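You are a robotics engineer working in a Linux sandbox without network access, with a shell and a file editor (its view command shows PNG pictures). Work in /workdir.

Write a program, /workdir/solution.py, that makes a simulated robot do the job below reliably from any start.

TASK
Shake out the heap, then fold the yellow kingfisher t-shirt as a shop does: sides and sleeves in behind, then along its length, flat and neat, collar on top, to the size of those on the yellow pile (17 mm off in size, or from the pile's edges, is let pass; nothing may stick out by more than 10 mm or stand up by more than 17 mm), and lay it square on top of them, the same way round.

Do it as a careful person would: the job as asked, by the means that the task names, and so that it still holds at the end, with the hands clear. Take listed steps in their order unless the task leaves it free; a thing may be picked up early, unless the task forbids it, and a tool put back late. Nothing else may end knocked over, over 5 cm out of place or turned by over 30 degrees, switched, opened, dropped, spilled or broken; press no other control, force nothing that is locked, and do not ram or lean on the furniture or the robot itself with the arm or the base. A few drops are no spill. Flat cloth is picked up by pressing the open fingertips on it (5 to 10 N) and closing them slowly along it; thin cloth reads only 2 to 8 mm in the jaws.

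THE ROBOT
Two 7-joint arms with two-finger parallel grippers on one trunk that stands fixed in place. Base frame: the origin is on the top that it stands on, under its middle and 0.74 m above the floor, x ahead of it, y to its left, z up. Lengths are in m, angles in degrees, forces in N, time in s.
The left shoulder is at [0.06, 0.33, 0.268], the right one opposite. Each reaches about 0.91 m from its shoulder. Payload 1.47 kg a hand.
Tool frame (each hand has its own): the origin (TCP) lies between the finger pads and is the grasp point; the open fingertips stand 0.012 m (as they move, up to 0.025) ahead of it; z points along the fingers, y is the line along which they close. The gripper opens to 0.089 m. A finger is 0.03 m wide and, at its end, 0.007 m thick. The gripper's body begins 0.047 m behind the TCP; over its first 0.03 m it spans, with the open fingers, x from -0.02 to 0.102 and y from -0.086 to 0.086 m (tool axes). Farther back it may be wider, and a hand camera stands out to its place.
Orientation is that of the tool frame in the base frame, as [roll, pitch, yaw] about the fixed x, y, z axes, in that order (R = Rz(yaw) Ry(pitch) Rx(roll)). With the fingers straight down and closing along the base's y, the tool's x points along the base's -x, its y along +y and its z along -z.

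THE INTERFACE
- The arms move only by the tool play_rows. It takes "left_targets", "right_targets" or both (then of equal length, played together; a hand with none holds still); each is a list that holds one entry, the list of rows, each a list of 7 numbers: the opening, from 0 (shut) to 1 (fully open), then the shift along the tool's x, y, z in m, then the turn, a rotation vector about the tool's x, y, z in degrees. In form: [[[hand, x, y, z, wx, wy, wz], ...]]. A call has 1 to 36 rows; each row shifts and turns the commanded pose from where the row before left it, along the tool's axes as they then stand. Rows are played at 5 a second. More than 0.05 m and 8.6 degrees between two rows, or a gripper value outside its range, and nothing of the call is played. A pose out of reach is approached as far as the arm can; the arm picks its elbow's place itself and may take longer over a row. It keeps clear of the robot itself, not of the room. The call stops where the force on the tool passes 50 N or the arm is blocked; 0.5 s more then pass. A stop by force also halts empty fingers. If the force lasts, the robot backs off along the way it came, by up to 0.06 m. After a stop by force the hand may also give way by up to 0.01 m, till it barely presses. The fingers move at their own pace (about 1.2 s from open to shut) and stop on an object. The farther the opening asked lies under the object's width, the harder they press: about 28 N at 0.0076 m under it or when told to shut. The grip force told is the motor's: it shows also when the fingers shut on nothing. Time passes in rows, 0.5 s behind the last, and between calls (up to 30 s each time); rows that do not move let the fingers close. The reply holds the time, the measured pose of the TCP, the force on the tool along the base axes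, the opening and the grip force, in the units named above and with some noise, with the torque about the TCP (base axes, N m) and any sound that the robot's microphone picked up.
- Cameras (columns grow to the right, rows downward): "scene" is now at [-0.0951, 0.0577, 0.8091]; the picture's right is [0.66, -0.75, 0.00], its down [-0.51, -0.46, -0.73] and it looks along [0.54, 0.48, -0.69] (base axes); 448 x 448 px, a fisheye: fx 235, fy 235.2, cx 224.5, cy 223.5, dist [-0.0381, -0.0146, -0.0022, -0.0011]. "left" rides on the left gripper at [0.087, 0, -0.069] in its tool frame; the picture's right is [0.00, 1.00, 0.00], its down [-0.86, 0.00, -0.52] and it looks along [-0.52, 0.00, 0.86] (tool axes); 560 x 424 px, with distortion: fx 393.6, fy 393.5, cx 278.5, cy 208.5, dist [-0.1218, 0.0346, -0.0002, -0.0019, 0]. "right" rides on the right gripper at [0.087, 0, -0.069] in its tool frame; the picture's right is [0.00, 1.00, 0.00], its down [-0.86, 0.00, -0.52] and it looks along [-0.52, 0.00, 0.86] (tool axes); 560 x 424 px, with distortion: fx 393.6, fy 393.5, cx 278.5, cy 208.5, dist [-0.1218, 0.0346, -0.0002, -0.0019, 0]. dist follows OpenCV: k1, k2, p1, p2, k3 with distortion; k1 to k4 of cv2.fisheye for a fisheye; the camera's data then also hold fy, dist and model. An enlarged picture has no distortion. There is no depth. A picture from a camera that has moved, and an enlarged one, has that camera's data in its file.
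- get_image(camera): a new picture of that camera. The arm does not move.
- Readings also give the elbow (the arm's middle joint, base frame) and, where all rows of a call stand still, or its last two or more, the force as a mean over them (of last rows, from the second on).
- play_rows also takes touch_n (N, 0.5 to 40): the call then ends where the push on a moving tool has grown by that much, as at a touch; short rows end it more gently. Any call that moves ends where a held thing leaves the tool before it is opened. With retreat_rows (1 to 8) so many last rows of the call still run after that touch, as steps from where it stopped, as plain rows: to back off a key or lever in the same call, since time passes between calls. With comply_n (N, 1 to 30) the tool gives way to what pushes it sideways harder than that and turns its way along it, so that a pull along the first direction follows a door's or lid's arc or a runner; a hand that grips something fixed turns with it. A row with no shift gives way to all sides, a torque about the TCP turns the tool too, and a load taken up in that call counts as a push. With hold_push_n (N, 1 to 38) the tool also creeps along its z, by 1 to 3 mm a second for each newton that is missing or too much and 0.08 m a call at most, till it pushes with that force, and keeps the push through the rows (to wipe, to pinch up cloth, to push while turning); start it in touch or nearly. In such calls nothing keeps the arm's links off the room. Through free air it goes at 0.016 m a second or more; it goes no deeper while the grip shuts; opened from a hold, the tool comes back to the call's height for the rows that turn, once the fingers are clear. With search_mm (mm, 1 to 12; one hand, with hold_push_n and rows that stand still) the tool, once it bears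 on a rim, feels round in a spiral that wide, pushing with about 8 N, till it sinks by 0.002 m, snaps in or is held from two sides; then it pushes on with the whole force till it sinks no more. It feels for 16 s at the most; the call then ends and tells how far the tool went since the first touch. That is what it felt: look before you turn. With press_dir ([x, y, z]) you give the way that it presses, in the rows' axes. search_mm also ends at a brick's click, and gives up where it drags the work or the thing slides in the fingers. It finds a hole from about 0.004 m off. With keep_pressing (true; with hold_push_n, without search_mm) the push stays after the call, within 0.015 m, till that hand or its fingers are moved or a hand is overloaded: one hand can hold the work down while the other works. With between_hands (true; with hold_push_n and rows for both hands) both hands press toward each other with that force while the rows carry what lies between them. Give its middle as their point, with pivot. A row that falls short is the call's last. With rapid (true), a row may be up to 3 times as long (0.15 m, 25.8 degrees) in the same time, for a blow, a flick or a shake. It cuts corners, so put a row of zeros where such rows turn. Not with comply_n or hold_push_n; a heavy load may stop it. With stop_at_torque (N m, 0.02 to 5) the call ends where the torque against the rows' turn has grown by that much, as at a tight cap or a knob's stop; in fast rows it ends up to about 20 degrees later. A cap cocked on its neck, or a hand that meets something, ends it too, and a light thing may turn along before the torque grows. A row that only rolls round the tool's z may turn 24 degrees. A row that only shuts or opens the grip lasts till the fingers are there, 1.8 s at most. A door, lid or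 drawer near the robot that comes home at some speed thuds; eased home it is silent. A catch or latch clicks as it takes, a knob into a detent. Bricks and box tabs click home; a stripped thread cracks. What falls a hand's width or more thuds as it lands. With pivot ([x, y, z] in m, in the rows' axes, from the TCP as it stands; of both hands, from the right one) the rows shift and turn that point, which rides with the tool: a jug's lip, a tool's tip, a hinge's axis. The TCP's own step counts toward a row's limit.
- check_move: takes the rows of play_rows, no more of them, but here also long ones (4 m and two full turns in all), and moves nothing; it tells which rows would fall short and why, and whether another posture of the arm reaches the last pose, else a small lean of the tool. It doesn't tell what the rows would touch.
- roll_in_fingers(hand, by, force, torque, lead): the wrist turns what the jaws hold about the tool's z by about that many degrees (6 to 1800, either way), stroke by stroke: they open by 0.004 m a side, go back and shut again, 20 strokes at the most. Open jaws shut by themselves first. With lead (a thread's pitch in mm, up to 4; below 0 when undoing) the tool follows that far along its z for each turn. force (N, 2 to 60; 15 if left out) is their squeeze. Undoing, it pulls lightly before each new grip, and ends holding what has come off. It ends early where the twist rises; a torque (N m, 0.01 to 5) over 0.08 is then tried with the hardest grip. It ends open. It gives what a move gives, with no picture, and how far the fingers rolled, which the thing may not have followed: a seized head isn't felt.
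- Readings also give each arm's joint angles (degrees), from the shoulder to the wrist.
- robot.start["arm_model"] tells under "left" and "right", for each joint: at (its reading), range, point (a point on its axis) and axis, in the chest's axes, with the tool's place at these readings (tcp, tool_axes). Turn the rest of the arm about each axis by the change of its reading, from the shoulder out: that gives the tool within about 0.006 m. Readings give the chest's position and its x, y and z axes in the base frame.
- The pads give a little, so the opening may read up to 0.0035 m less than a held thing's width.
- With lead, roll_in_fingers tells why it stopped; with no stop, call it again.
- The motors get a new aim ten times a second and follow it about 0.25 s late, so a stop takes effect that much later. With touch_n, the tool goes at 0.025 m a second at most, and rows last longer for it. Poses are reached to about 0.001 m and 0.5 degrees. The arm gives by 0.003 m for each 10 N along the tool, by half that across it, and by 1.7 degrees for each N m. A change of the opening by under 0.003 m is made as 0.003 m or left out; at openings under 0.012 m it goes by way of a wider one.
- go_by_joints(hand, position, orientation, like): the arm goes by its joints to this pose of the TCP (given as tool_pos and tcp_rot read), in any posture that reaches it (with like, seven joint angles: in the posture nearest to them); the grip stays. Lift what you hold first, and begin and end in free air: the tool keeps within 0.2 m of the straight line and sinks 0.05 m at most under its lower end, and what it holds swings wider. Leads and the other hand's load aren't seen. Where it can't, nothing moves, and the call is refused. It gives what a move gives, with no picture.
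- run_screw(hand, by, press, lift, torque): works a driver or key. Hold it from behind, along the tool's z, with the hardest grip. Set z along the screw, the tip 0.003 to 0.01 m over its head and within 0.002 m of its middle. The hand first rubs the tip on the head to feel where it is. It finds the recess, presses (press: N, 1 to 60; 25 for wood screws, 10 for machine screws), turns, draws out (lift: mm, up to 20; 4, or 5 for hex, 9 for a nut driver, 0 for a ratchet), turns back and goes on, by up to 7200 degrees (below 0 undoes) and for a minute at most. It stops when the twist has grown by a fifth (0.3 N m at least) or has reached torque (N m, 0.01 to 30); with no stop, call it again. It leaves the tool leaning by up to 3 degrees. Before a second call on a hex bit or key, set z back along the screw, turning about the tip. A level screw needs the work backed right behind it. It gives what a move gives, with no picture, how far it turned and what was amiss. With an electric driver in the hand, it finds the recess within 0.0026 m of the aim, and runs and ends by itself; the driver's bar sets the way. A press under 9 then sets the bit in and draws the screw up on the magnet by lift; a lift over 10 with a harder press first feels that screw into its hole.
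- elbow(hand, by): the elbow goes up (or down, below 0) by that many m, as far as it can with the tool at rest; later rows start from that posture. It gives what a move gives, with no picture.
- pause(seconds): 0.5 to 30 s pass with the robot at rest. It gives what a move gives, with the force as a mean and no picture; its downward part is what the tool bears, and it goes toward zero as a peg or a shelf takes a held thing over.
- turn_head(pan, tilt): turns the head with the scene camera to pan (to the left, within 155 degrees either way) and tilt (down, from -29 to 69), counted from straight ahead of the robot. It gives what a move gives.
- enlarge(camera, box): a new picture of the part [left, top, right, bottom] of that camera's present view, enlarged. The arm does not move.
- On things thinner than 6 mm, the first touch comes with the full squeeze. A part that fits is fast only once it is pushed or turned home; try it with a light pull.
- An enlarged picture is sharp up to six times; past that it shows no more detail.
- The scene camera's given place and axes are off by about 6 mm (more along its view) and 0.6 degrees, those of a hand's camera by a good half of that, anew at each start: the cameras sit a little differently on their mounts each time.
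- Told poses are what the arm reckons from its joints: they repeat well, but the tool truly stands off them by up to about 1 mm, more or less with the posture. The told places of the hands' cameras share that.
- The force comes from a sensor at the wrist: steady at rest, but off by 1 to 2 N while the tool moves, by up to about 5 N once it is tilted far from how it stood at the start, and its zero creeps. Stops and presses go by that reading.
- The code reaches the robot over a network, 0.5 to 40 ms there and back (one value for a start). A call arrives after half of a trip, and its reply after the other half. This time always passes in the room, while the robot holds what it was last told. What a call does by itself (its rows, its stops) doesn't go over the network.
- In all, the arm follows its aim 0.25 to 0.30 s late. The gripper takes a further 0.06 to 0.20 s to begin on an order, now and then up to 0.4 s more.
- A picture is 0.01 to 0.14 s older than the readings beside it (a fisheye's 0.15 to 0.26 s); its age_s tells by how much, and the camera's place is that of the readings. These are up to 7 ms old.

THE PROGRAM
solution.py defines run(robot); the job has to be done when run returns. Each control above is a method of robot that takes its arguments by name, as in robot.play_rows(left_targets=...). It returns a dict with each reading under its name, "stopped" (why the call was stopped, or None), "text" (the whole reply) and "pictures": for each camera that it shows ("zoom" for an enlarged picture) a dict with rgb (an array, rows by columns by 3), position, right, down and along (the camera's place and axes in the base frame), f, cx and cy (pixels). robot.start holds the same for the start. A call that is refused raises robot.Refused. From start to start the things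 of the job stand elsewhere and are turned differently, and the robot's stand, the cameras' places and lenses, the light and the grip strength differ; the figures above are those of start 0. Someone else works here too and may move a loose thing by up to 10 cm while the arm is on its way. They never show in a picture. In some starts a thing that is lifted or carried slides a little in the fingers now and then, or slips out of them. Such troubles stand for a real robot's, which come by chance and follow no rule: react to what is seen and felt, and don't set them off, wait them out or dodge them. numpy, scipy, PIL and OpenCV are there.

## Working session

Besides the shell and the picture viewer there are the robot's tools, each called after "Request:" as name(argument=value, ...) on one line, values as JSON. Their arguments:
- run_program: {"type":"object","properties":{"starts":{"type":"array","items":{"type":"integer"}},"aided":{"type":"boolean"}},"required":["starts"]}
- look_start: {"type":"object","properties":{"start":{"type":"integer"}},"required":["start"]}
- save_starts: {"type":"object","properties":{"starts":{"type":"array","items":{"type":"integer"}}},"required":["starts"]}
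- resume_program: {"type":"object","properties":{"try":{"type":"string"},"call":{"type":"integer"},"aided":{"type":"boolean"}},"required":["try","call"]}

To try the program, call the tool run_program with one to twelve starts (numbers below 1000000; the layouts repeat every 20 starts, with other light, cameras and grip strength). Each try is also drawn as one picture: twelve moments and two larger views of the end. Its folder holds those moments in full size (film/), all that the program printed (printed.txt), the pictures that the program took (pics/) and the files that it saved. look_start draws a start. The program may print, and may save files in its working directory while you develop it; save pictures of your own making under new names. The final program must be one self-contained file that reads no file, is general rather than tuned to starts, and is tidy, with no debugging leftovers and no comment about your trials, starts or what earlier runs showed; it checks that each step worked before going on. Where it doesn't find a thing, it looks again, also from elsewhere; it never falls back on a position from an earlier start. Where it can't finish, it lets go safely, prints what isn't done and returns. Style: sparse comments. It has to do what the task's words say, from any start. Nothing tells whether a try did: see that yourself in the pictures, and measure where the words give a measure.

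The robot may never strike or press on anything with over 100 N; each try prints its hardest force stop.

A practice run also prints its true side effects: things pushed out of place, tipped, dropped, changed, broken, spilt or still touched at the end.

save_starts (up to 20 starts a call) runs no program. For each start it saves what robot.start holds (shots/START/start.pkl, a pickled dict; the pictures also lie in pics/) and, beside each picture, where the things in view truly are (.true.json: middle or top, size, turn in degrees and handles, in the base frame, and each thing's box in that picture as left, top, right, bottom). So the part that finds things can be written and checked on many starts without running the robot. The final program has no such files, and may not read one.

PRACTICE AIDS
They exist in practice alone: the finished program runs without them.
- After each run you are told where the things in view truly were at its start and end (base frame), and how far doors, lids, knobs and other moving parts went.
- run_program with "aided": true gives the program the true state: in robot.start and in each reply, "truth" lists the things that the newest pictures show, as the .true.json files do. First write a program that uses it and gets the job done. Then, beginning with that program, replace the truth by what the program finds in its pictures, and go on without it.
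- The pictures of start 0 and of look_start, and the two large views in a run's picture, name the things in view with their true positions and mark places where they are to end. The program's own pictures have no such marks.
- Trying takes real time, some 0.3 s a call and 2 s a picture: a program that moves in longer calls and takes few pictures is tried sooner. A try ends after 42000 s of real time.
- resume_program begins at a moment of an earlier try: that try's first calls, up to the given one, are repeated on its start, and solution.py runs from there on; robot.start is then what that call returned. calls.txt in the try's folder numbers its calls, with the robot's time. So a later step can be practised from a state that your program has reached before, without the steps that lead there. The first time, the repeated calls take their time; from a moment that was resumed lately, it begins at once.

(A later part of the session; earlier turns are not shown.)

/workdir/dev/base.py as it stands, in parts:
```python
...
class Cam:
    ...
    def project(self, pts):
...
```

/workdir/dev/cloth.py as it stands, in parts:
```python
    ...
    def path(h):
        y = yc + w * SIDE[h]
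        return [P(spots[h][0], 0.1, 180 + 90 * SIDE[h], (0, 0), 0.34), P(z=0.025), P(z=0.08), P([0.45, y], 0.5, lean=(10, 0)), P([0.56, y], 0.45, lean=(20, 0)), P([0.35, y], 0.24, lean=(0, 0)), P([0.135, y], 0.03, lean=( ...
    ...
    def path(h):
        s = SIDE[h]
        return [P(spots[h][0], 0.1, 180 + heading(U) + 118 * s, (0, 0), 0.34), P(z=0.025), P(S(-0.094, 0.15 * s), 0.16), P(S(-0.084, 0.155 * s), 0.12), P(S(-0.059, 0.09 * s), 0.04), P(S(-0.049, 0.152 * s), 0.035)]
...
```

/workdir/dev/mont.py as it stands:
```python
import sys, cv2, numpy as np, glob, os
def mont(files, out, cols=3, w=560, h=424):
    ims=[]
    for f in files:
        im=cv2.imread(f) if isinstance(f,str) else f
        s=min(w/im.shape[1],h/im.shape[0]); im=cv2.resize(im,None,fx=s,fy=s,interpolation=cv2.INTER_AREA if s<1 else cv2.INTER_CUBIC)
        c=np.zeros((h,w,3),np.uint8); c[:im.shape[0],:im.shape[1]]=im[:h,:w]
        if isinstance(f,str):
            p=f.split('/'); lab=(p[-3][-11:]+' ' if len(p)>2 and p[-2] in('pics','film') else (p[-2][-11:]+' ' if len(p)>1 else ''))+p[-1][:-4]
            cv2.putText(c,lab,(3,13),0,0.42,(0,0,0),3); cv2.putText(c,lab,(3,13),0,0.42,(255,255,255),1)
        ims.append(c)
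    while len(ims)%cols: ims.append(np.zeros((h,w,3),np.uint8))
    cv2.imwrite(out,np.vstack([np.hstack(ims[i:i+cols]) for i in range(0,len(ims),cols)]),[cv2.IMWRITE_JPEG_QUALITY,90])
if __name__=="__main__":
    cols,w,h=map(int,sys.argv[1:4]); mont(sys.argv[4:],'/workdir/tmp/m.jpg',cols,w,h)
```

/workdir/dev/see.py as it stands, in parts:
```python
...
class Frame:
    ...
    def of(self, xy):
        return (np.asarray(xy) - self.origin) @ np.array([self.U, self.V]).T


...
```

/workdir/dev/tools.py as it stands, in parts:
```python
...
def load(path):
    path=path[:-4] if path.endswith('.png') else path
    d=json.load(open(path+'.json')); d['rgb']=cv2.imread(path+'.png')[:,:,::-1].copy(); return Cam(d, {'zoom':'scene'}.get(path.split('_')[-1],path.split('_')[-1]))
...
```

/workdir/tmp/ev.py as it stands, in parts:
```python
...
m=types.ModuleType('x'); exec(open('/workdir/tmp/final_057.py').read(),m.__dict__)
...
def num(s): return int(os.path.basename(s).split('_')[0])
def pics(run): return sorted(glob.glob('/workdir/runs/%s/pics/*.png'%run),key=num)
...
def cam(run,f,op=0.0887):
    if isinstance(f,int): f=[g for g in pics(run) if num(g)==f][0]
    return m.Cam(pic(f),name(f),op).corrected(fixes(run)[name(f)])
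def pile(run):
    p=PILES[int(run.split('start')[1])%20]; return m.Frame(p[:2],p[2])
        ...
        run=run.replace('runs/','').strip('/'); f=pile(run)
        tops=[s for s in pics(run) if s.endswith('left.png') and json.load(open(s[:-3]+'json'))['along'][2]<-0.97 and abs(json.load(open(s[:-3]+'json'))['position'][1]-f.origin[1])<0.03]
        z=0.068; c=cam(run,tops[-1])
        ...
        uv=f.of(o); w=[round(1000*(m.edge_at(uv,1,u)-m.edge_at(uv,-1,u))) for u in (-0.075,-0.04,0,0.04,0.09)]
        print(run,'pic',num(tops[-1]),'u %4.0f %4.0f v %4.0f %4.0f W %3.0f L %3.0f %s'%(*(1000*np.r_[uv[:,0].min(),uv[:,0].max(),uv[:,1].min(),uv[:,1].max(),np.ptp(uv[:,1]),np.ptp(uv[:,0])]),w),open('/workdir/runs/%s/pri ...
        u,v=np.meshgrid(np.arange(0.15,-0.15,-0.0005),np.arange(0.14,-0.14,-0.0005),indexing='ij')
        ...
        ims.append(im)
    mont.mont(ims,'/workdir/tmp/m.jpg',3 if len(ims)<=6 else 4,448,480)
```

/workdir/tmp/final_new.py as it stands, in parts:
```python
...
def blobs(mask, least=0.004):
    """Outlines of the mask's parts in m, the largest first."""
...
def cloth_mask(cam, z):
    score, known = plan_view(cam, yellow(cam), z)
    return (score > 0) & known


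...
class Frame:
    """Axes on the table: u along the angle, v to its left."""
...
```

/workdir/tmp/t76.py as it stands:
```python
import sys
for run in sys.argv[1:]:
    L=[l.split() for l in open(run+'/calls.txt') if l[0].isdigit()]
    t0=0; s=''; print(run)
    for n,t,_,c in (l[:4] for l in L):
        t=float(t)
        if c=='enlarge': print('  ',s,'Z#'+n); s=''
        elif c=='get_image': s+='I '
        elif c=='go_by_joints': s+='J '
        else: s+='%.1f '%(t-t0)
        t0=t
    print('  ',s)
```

View /workdir/tmp/m1113.jpg

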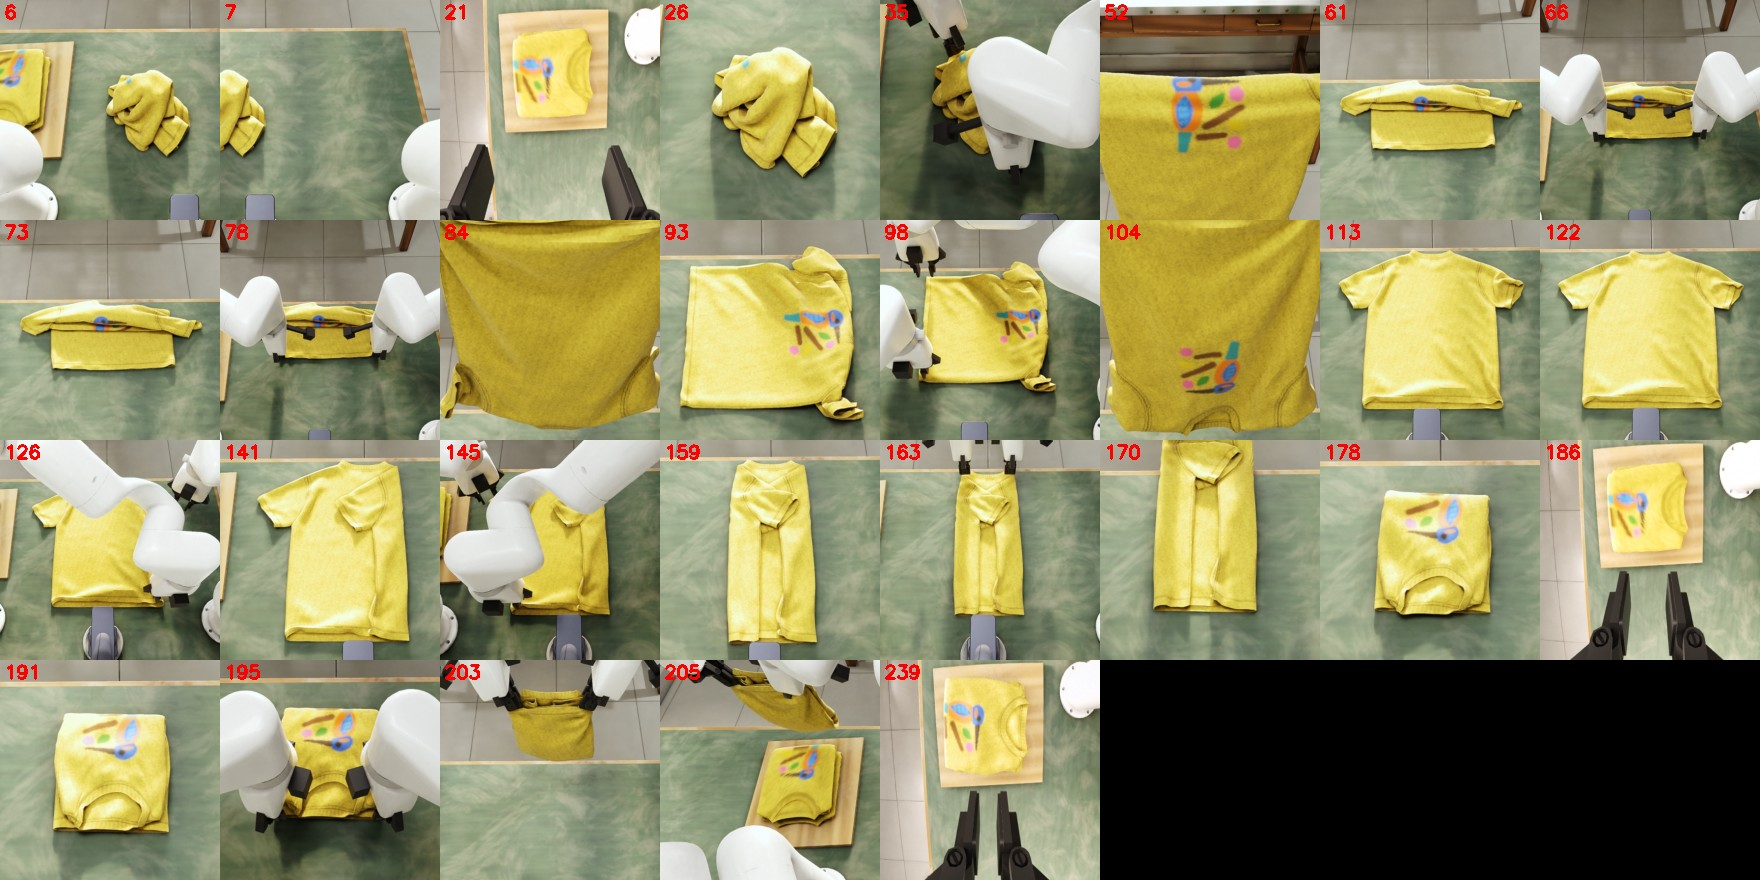

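View /workdir/tmp/m1117.jpg

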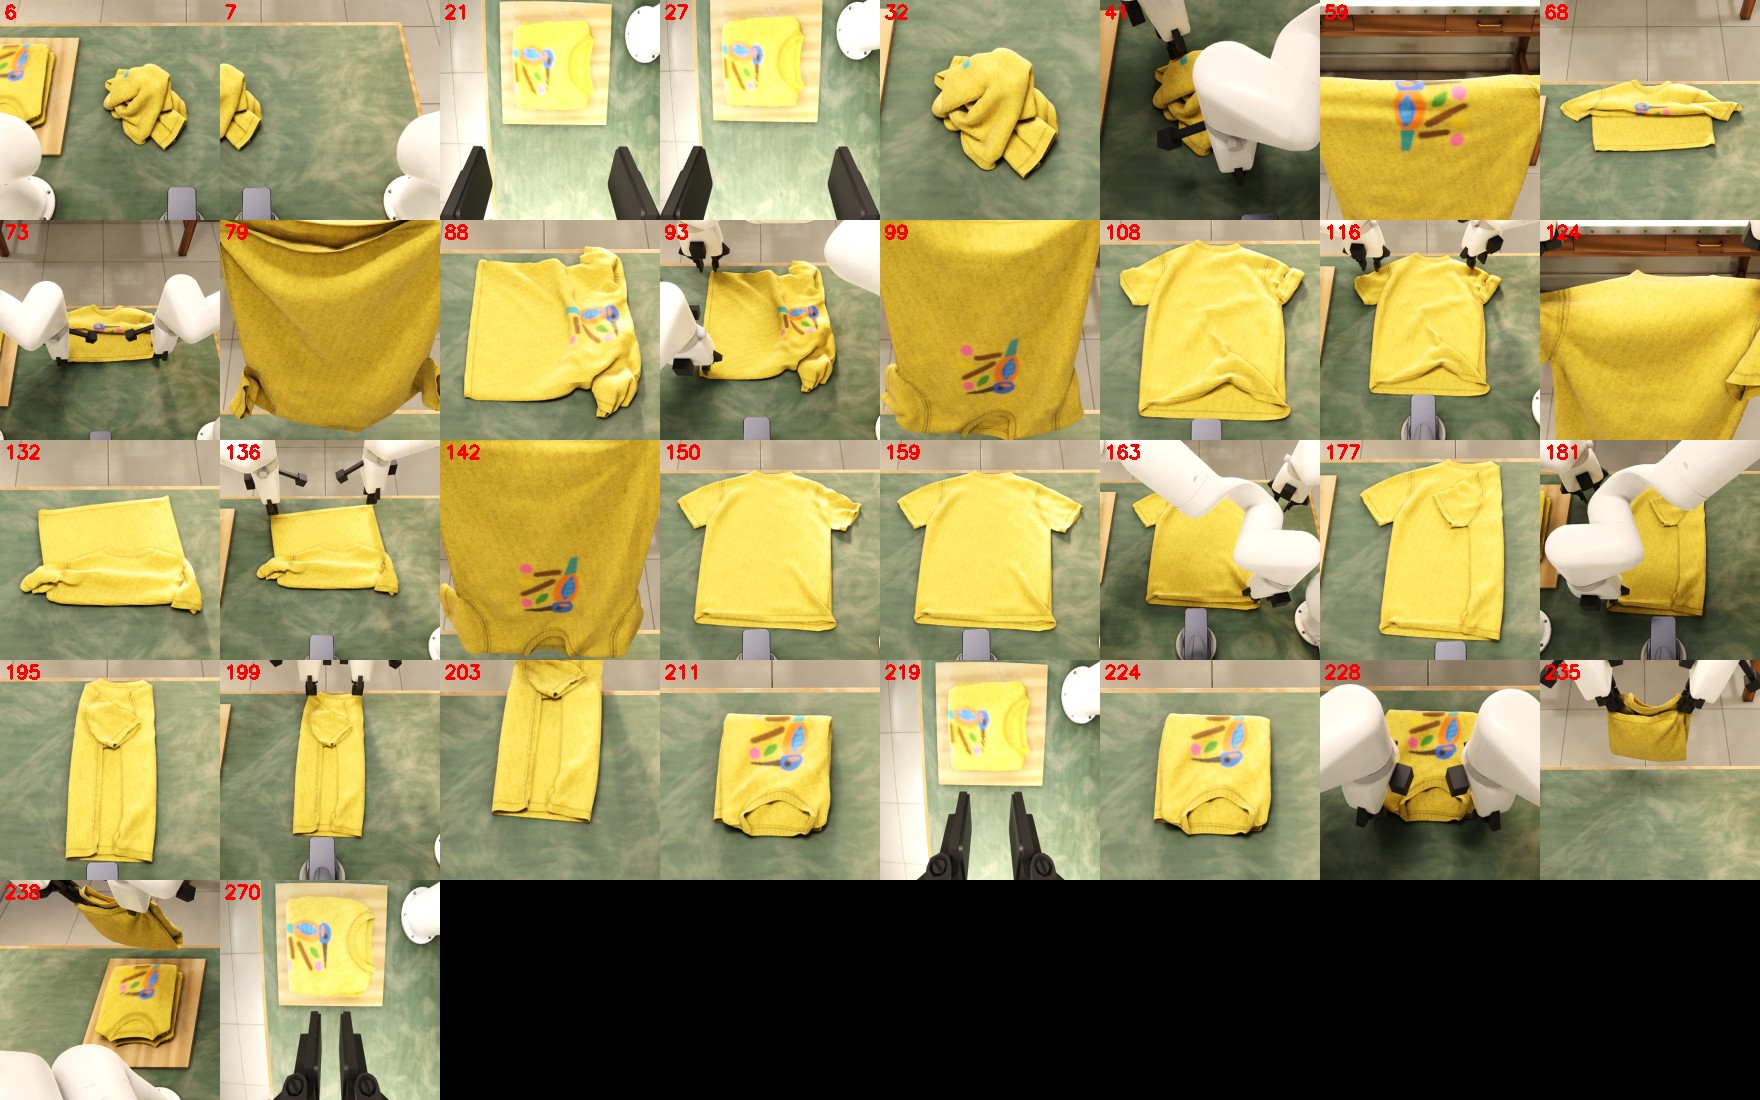

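```bash
cd /workdir && cat > tmp/t80.py <<'EOF'
import sys; sys.path.insert(0,'/workdir/tmp')
from ev import *
ims=[]
def tops(run,f): return [s for s in pics(run) if s.endswith('left.png') and json.load(open(s[:-3]+'json'))['along'][2]<-0.97 and abs(json.load(open(s[:-3]+'json'))['position'][1]-f.origin[1])<0.03]
def one(run,s,f,z,show=True):
    c=cam(run,s)
    o=[o for o in m.blobs(m.cloth_mask(c,z),0.01) if np.linalg.norm(o.mean(0)-f.origin)<0.1][0]
    uv=f.of(o)
    (cx,cy),(a,b),t=cv2.minAreaRect((uv*1000).astype(np.float32)); t=(t+45)%90-45
    print(run,num(s),'u %4.0f %4.0f v %4.0f %4.0f'%tuple(1000*np.r_[uv[:,0].min(),uv[:,0].max(),uv[:,1].min(),uv[:,1].max()]),
      'over: %.0f'%max(-1000*uv[:,0].min()-114.5,1000*uv[:,0].max()-114.5,-1000*uv[:,1].min()-94.5,1000*uv[:,1].max()-94.5),'rect %.0f x %.0f turn %.1f'%(min(a,b),max(a,b),t))
    if not show: return
    u,v=np.meshgrid(np.arange(0.15,-0.15,-0.0005),np.arange(0.14,-0.14,-0.0005),indexing='ij')
    pts=np.dstack([f.origin+u[...,None]*f.U+v[...,None]*f.V,np.full(u.shape,z)])
    im=np.ascontiguousarray(cv2.remap(c.rgb,c.project(pts).astype(np.float32),None,cv2.INTER_LINEAR)[:,:,::-1])
    cv2.rectangle(im,(280-189,300-229),(280+189,300+229),(0,0,255),1); cv2.putText(im,run+' %d'%num(s),(4,24),0,0.8,(0,0,0),2)
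    ims.append(im)
run='059_start1102'; f0=pile(run); f1=m.Frame((0.359,0.403),6.0)
T=tops(run,f0); print([num(t) for t in T])
for s in T:
    n=num(s)
    if n==158: one(run,s,f0,0.053)
    if n==207: one(run,s,f0,0.068)
    if n==570: one(run,s,f1,0.053)
    if n==616: one(run,s,f1,0.068)
mont.mont(ims,'/workdir/tmp/m.jpg',4,448,480)
for r in sorted(glob.glob('/workdir/runs/05[89]_*')):
    r=os.path.basename(r); f=pile(r); one(r,tops(r,f)[-1],f,0.068,False)
EOF
python3 tmp/t80.py; python3 tmp/t76.py runs/059_start1102 | sed -n 18,32p; python3 tmp/t76.py runs/059_start1103 | tail -6
```

```text
[21, 158, 207, 570, 616]
059_start1102 158 u -108  108 v  -90   88 over: -4 rect 179 x 215 turn -0.7
059_start1102 207 u -150  103 v  -88  117 over: 35 rect 199 x 243 turn 6.1
059_start1102 570 u -106  109 v  -91   88 over: -4 rect 179 x 214 turn -0.5
059_start1102 616 u -121  114 v  -91  106 over: 12 rect 190 x 227 turn 4.5
058_start1000 213 u -114  117 v -102   96 over: 7 rect 197 x 227 turn -2.2
058_start1004 230 u -116  116 v  -94   92 over: 2 rect 186 x 232 turn -0.0
058_start1006 210 u -114  118 v  -96  102 over: 7 rect 194 x 224 turn 4.0
058_start1007 237 u -109  119 v  -97   95 over: 4 rect 192 x 228 turn 0.0
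058_start1009 228 u -112  118 v  -97   97 over: 4 rect 195 x 227 turn 3.0
058_start1010 229 u -117  113 v  -99   96 over: 5 rect 196 x 229 turn 1.0
058_start1011 211 u -114  120 v  -95   96 over: 6 rect 192 x 233 turn 1.0
058_start1012 228 u -113  115 v  -98   98 over: 4 rect 194 x 228 turn -1.3
058_start1014 213 u -121  114 v  -99   94 over: 6 rect 192 x 235 turn -2.0
058_start1015 225 u -108  118 v  -88   99 over: 4 rect 184 x 226 turn 1.3
058_start1016 208 u -118  118 v  -99   96 over: 5 rect 194 x 235 turn -2.0
058_start1019 213 u -115  110 v  -87   99 over: 5 rect 186 x 223 turn 0.8
059_start1101 221 u -111  117 v -104   92 over: 10 rect 195 x 229 turn -1.7
059_start1102 616 u -129  108 v  -91  109 over: 15 rect 190 x 227 turn 5.5
059_start1103 209 u -114  116 v  -94   92 over: 2 rect 186 x 230 turn -1.0
059_start1105 226 u -118  114 v  -91   94 over: 4 rect 185 x 233 turn -0.2
059_start1108 215 u -121  113 v  -95   88 over: 6 rect 182 x 233 turn -0.6
059_start1113 239 u -108  115 v -103   94 over: 8 rect 192 x 218 turn -4.0
059_start1117 270 u -120  108 v  -99   98 over: 6 rect 191 x 232 turn -2.8
059_start1118 225 u -117  119 v  -95   92 over: 5 rect 188 x 235 turn 2.0
   4.1 2.3 1.3 J J I  Z#126
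   J 7.9 2.3 1.0 J J I J I J I  Z#138
   J J 1.1  Z#142
   1.5 2.3 1.0 I I 2.8  Z#149
   4.3  Z#151
   3.9 2.5 1.9 J J 1.0 0.7 1.0 7.7 0.8 0.9 6.2 1.1 5.9 1.0 J 5.8 0.9 J 5.8 0.9 J 5.8 0.9 J I J I I J 0.9 0.7 4.0 7.7 1.8 1.7 1.2 J I  Z#191
   J I J J J 2.0  Z#198
   1.4 2.3 4.0 0.7 0.8 0.7 1.0 0.8 2.3  Z#208
   5.0 1.8 1.7 J J I  Z#215
   J I J J J 1.9  Z#222
   1.4 2.4 4.1 1.5 0.8 0.7 0.7 0.8 2.1  Z#232
   5.4 1.8 2.1 J J I  Z#239
   J I J J J 1.9  Z#246
   1.4 2.4 4.4 0.9 1.5 0.7 3.0  Z#254
   5.1 1.8 1.7 J J I  Z#261
   3.9 2.4 1.9 J J I  Z#124
   J 7.8 2.4 1.1 J J I J I J I  Z#136
   J J 1.2  Z#140
   1.5 2.4 1.1 I I 2.8  Z#147
   4.2  Z#149
   3.9 2.2 2.0 J J 1.0 0.7 0.8 0.8 0.8 0.9 7.8 0.8 1.0 6.2 0.9 6.0 1.0 J 5.9 1.0 J 5.8 0.9 J 5.8 1.0 J I J I 
```

View /workdir/tmp/m.jpg

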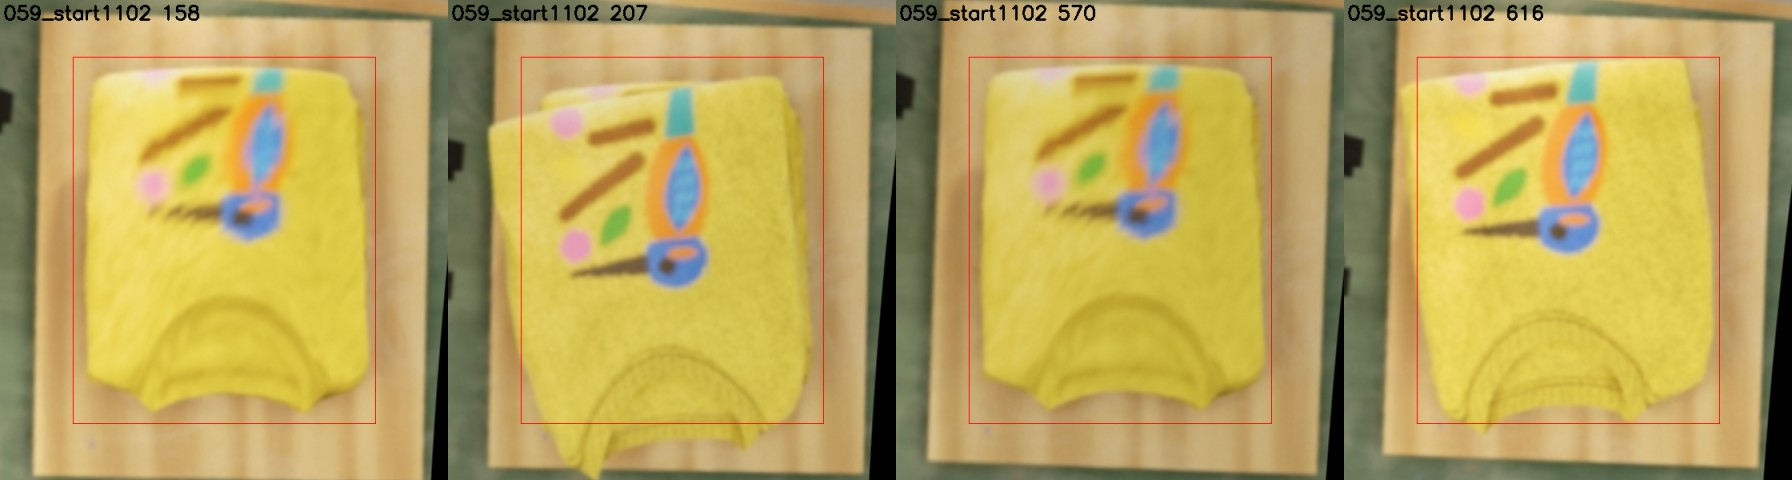

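```bash
cd /workdir && grep -n "def \|^class " solution.py | sed -n 1,200p
```

```text
51:class Upset(Exception):
55:class Unreachable(Upset):
59:class Hitch(Upset):
63:class Stopped(Hitch):
67:def rz(deg):
71:def about(axis, deg):
76:def frame(yaw, lean_x=0.0, lean_y=0.0):
81:def unit(deg):
85:def heading(v):
89:def lean_of(r):
94:def yaw_of(r, lean):
98:def nearest(angle, to, period=360.0):
102:class Cam:
103:    def __init__(self, pic, name, opening=0.0):
117:    def hide_fingers(self, opening):
125:    def corrected(self, fix):
133:    def project(self, pts):
151:    def rays(self, px):
161:    def on_plane(self, px, z=0.0):
172:def plan_view(cam, image, z=0.0):
182:def table_texture(cam):
195:def matches(a, b, half=24, reach=24):
214:def calibrate(cams):
225:    def landing(cam, rays, fixes):
230:    def misfit(x):
239:def yellowness(rgb):
244:def yellow(cam):
257:def blue(cam, tail=False):
265:def share_of(mask, cam, points):
271:def print_share(cam, points, tail=False):
275:def cloth_share(cam, points):
279:def blobs(mask, least=0.004):
288:def cells(points):
292:def filled(outline, grow=0.0):
301:def hull(points):
307:def raised(points, z):
311:def cloth_mask(cam, z):
316:def on_board(cam, outline, z):
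322:def bare_share(cam, region, z):
329:def same_shape(a, b):
336:def height_of(top, other, outline, z):
341:    def sample(k, at):
349:class Frame:
352:    def __init__(self, origin, angle):
356:    def at(self, u, v):
359:    def of(self, xy):
363:def edge_line(uv, side, low, high):
377:def folded_shirt(cam, outline, z):
392:def edge_at(uv, side, u, reach=0.01):
396:def bulge(uv, side):
405:def corners_of(outline, reach=25, widest=128):
415:def find_hem(outline):
433:def body_of(outline, upto):
444:def far_ends(outline, clearance, hem, kept):
470:class Arm:
477:    def __init__(self, hand, model, chest):
487:    def forward(self, q):
500:    def toward(self, q, pos, rot, steps, free=1.0):
509:    def postures(self, pose, yaws, twists):
515:    def balls(self, q):
524:    def follow(self, q, rows, flips):
541:def choose_postures(arms, rows, flips, shunned):
567:def P(xy=(np.nan, np.nan), z=np.nan, yaw=np.nan, lean=(np.nan, np.nan), grip=np.nan):
571:class Bot:
574:    def __init__(self, robot):
586:    def pos(self, h):
589:    def rot(self, h):
592:    def force(self, h):
595:    def opening(self, h):
598:    def pose(self, h):
608:    def take(self, reply):
612:    def play(self, paths, **opts):
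638:    def route(self, goals, step=0.048, turn=8.2, start=None):
656:    def go(self, goals, step=0.048, turn=8.2, wait=0, **opts):
660:    def jump(self, h, pose, q):
665:    def plan(self, goals, flips=(0, 180)):
671:    def jumps(self, places):
683:    def stage(self, goals, flips=(0, 180)):
692:    def park(self, hands=HANDS):
698:    def look(self, name):
702:    def zoom(self, points):
712:def tip_pose(xy, z, yaw, lean=(0, 0), gap=0.0):
717:def view_pose(xy, yaw):
723:def abreast(stations, twist):
731:def shoulder_pose(h, tip, axis, hang, slopes):
743:def drawn_off(pose, away):
751:class Pile(collections.namedtuple("Pile", "frame length width top")):
752:    def clearance(self, points):
756:    def has_moved(self, cam):
762:class Folder(Bot):
767:    def look_down(self, xy, yaws=(90, 270, 180)):
775:    def tune_cameras(self):
784:    def find_pile(self):
785:        def piles(cam, z):
801:    def loose_cloth(self, cam, z):
807:    def survey(self, z=0.005):
827:    def has_moved(self):
836:    def pinch(self, spots, then, tilts=THIN, flips=(0, 180)):
850:        def pose(h, shut=0.0, up=0.0, deeper=0.0):
856:        def start(h):
890:    def holds(self, h):
893:    def carry(self, goals, turns, step=0.04, **opts):
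903:    def release(self, away):
910:    def let_go(self):
918:    def rise(self):
924:    def drop(self):
929:    def shake_out(self, hem, kept):
940:        def at(x, z, lean=0):
962:    def lay_by_hem(self, f, hem_half, across):
998:    def lies_flat(self):
1013:    def spread(self):
1028:    def press_sleeves(self):
1036:    def pat(self, places, angle, z, clear, lean=(0, 0), staged=False):
1046:    def fold_side(self, s):
1074:        def arc(h, lean):
1090:    def fold_up(self):
1100:        def poses(g, h, stations):
1106:        def over(g, h, line):
1132:    def tuck_in(self):
1148:    def hem_is_loose(self, h, line):
1155:    def stack(self):
1164:        def lay(h, g, z, slopes, past=0.0):
1173:        def onto_pile(twist):
1180:        def away(g):
1208:    def feel_top(self, gap):
1220:    def smooth(self):
1233:    def faults(self):
1245:    def take_off(self):
1256:    def fold_and_stack(self):
1273:    def attempt(self):
1279:def run(robot):
```

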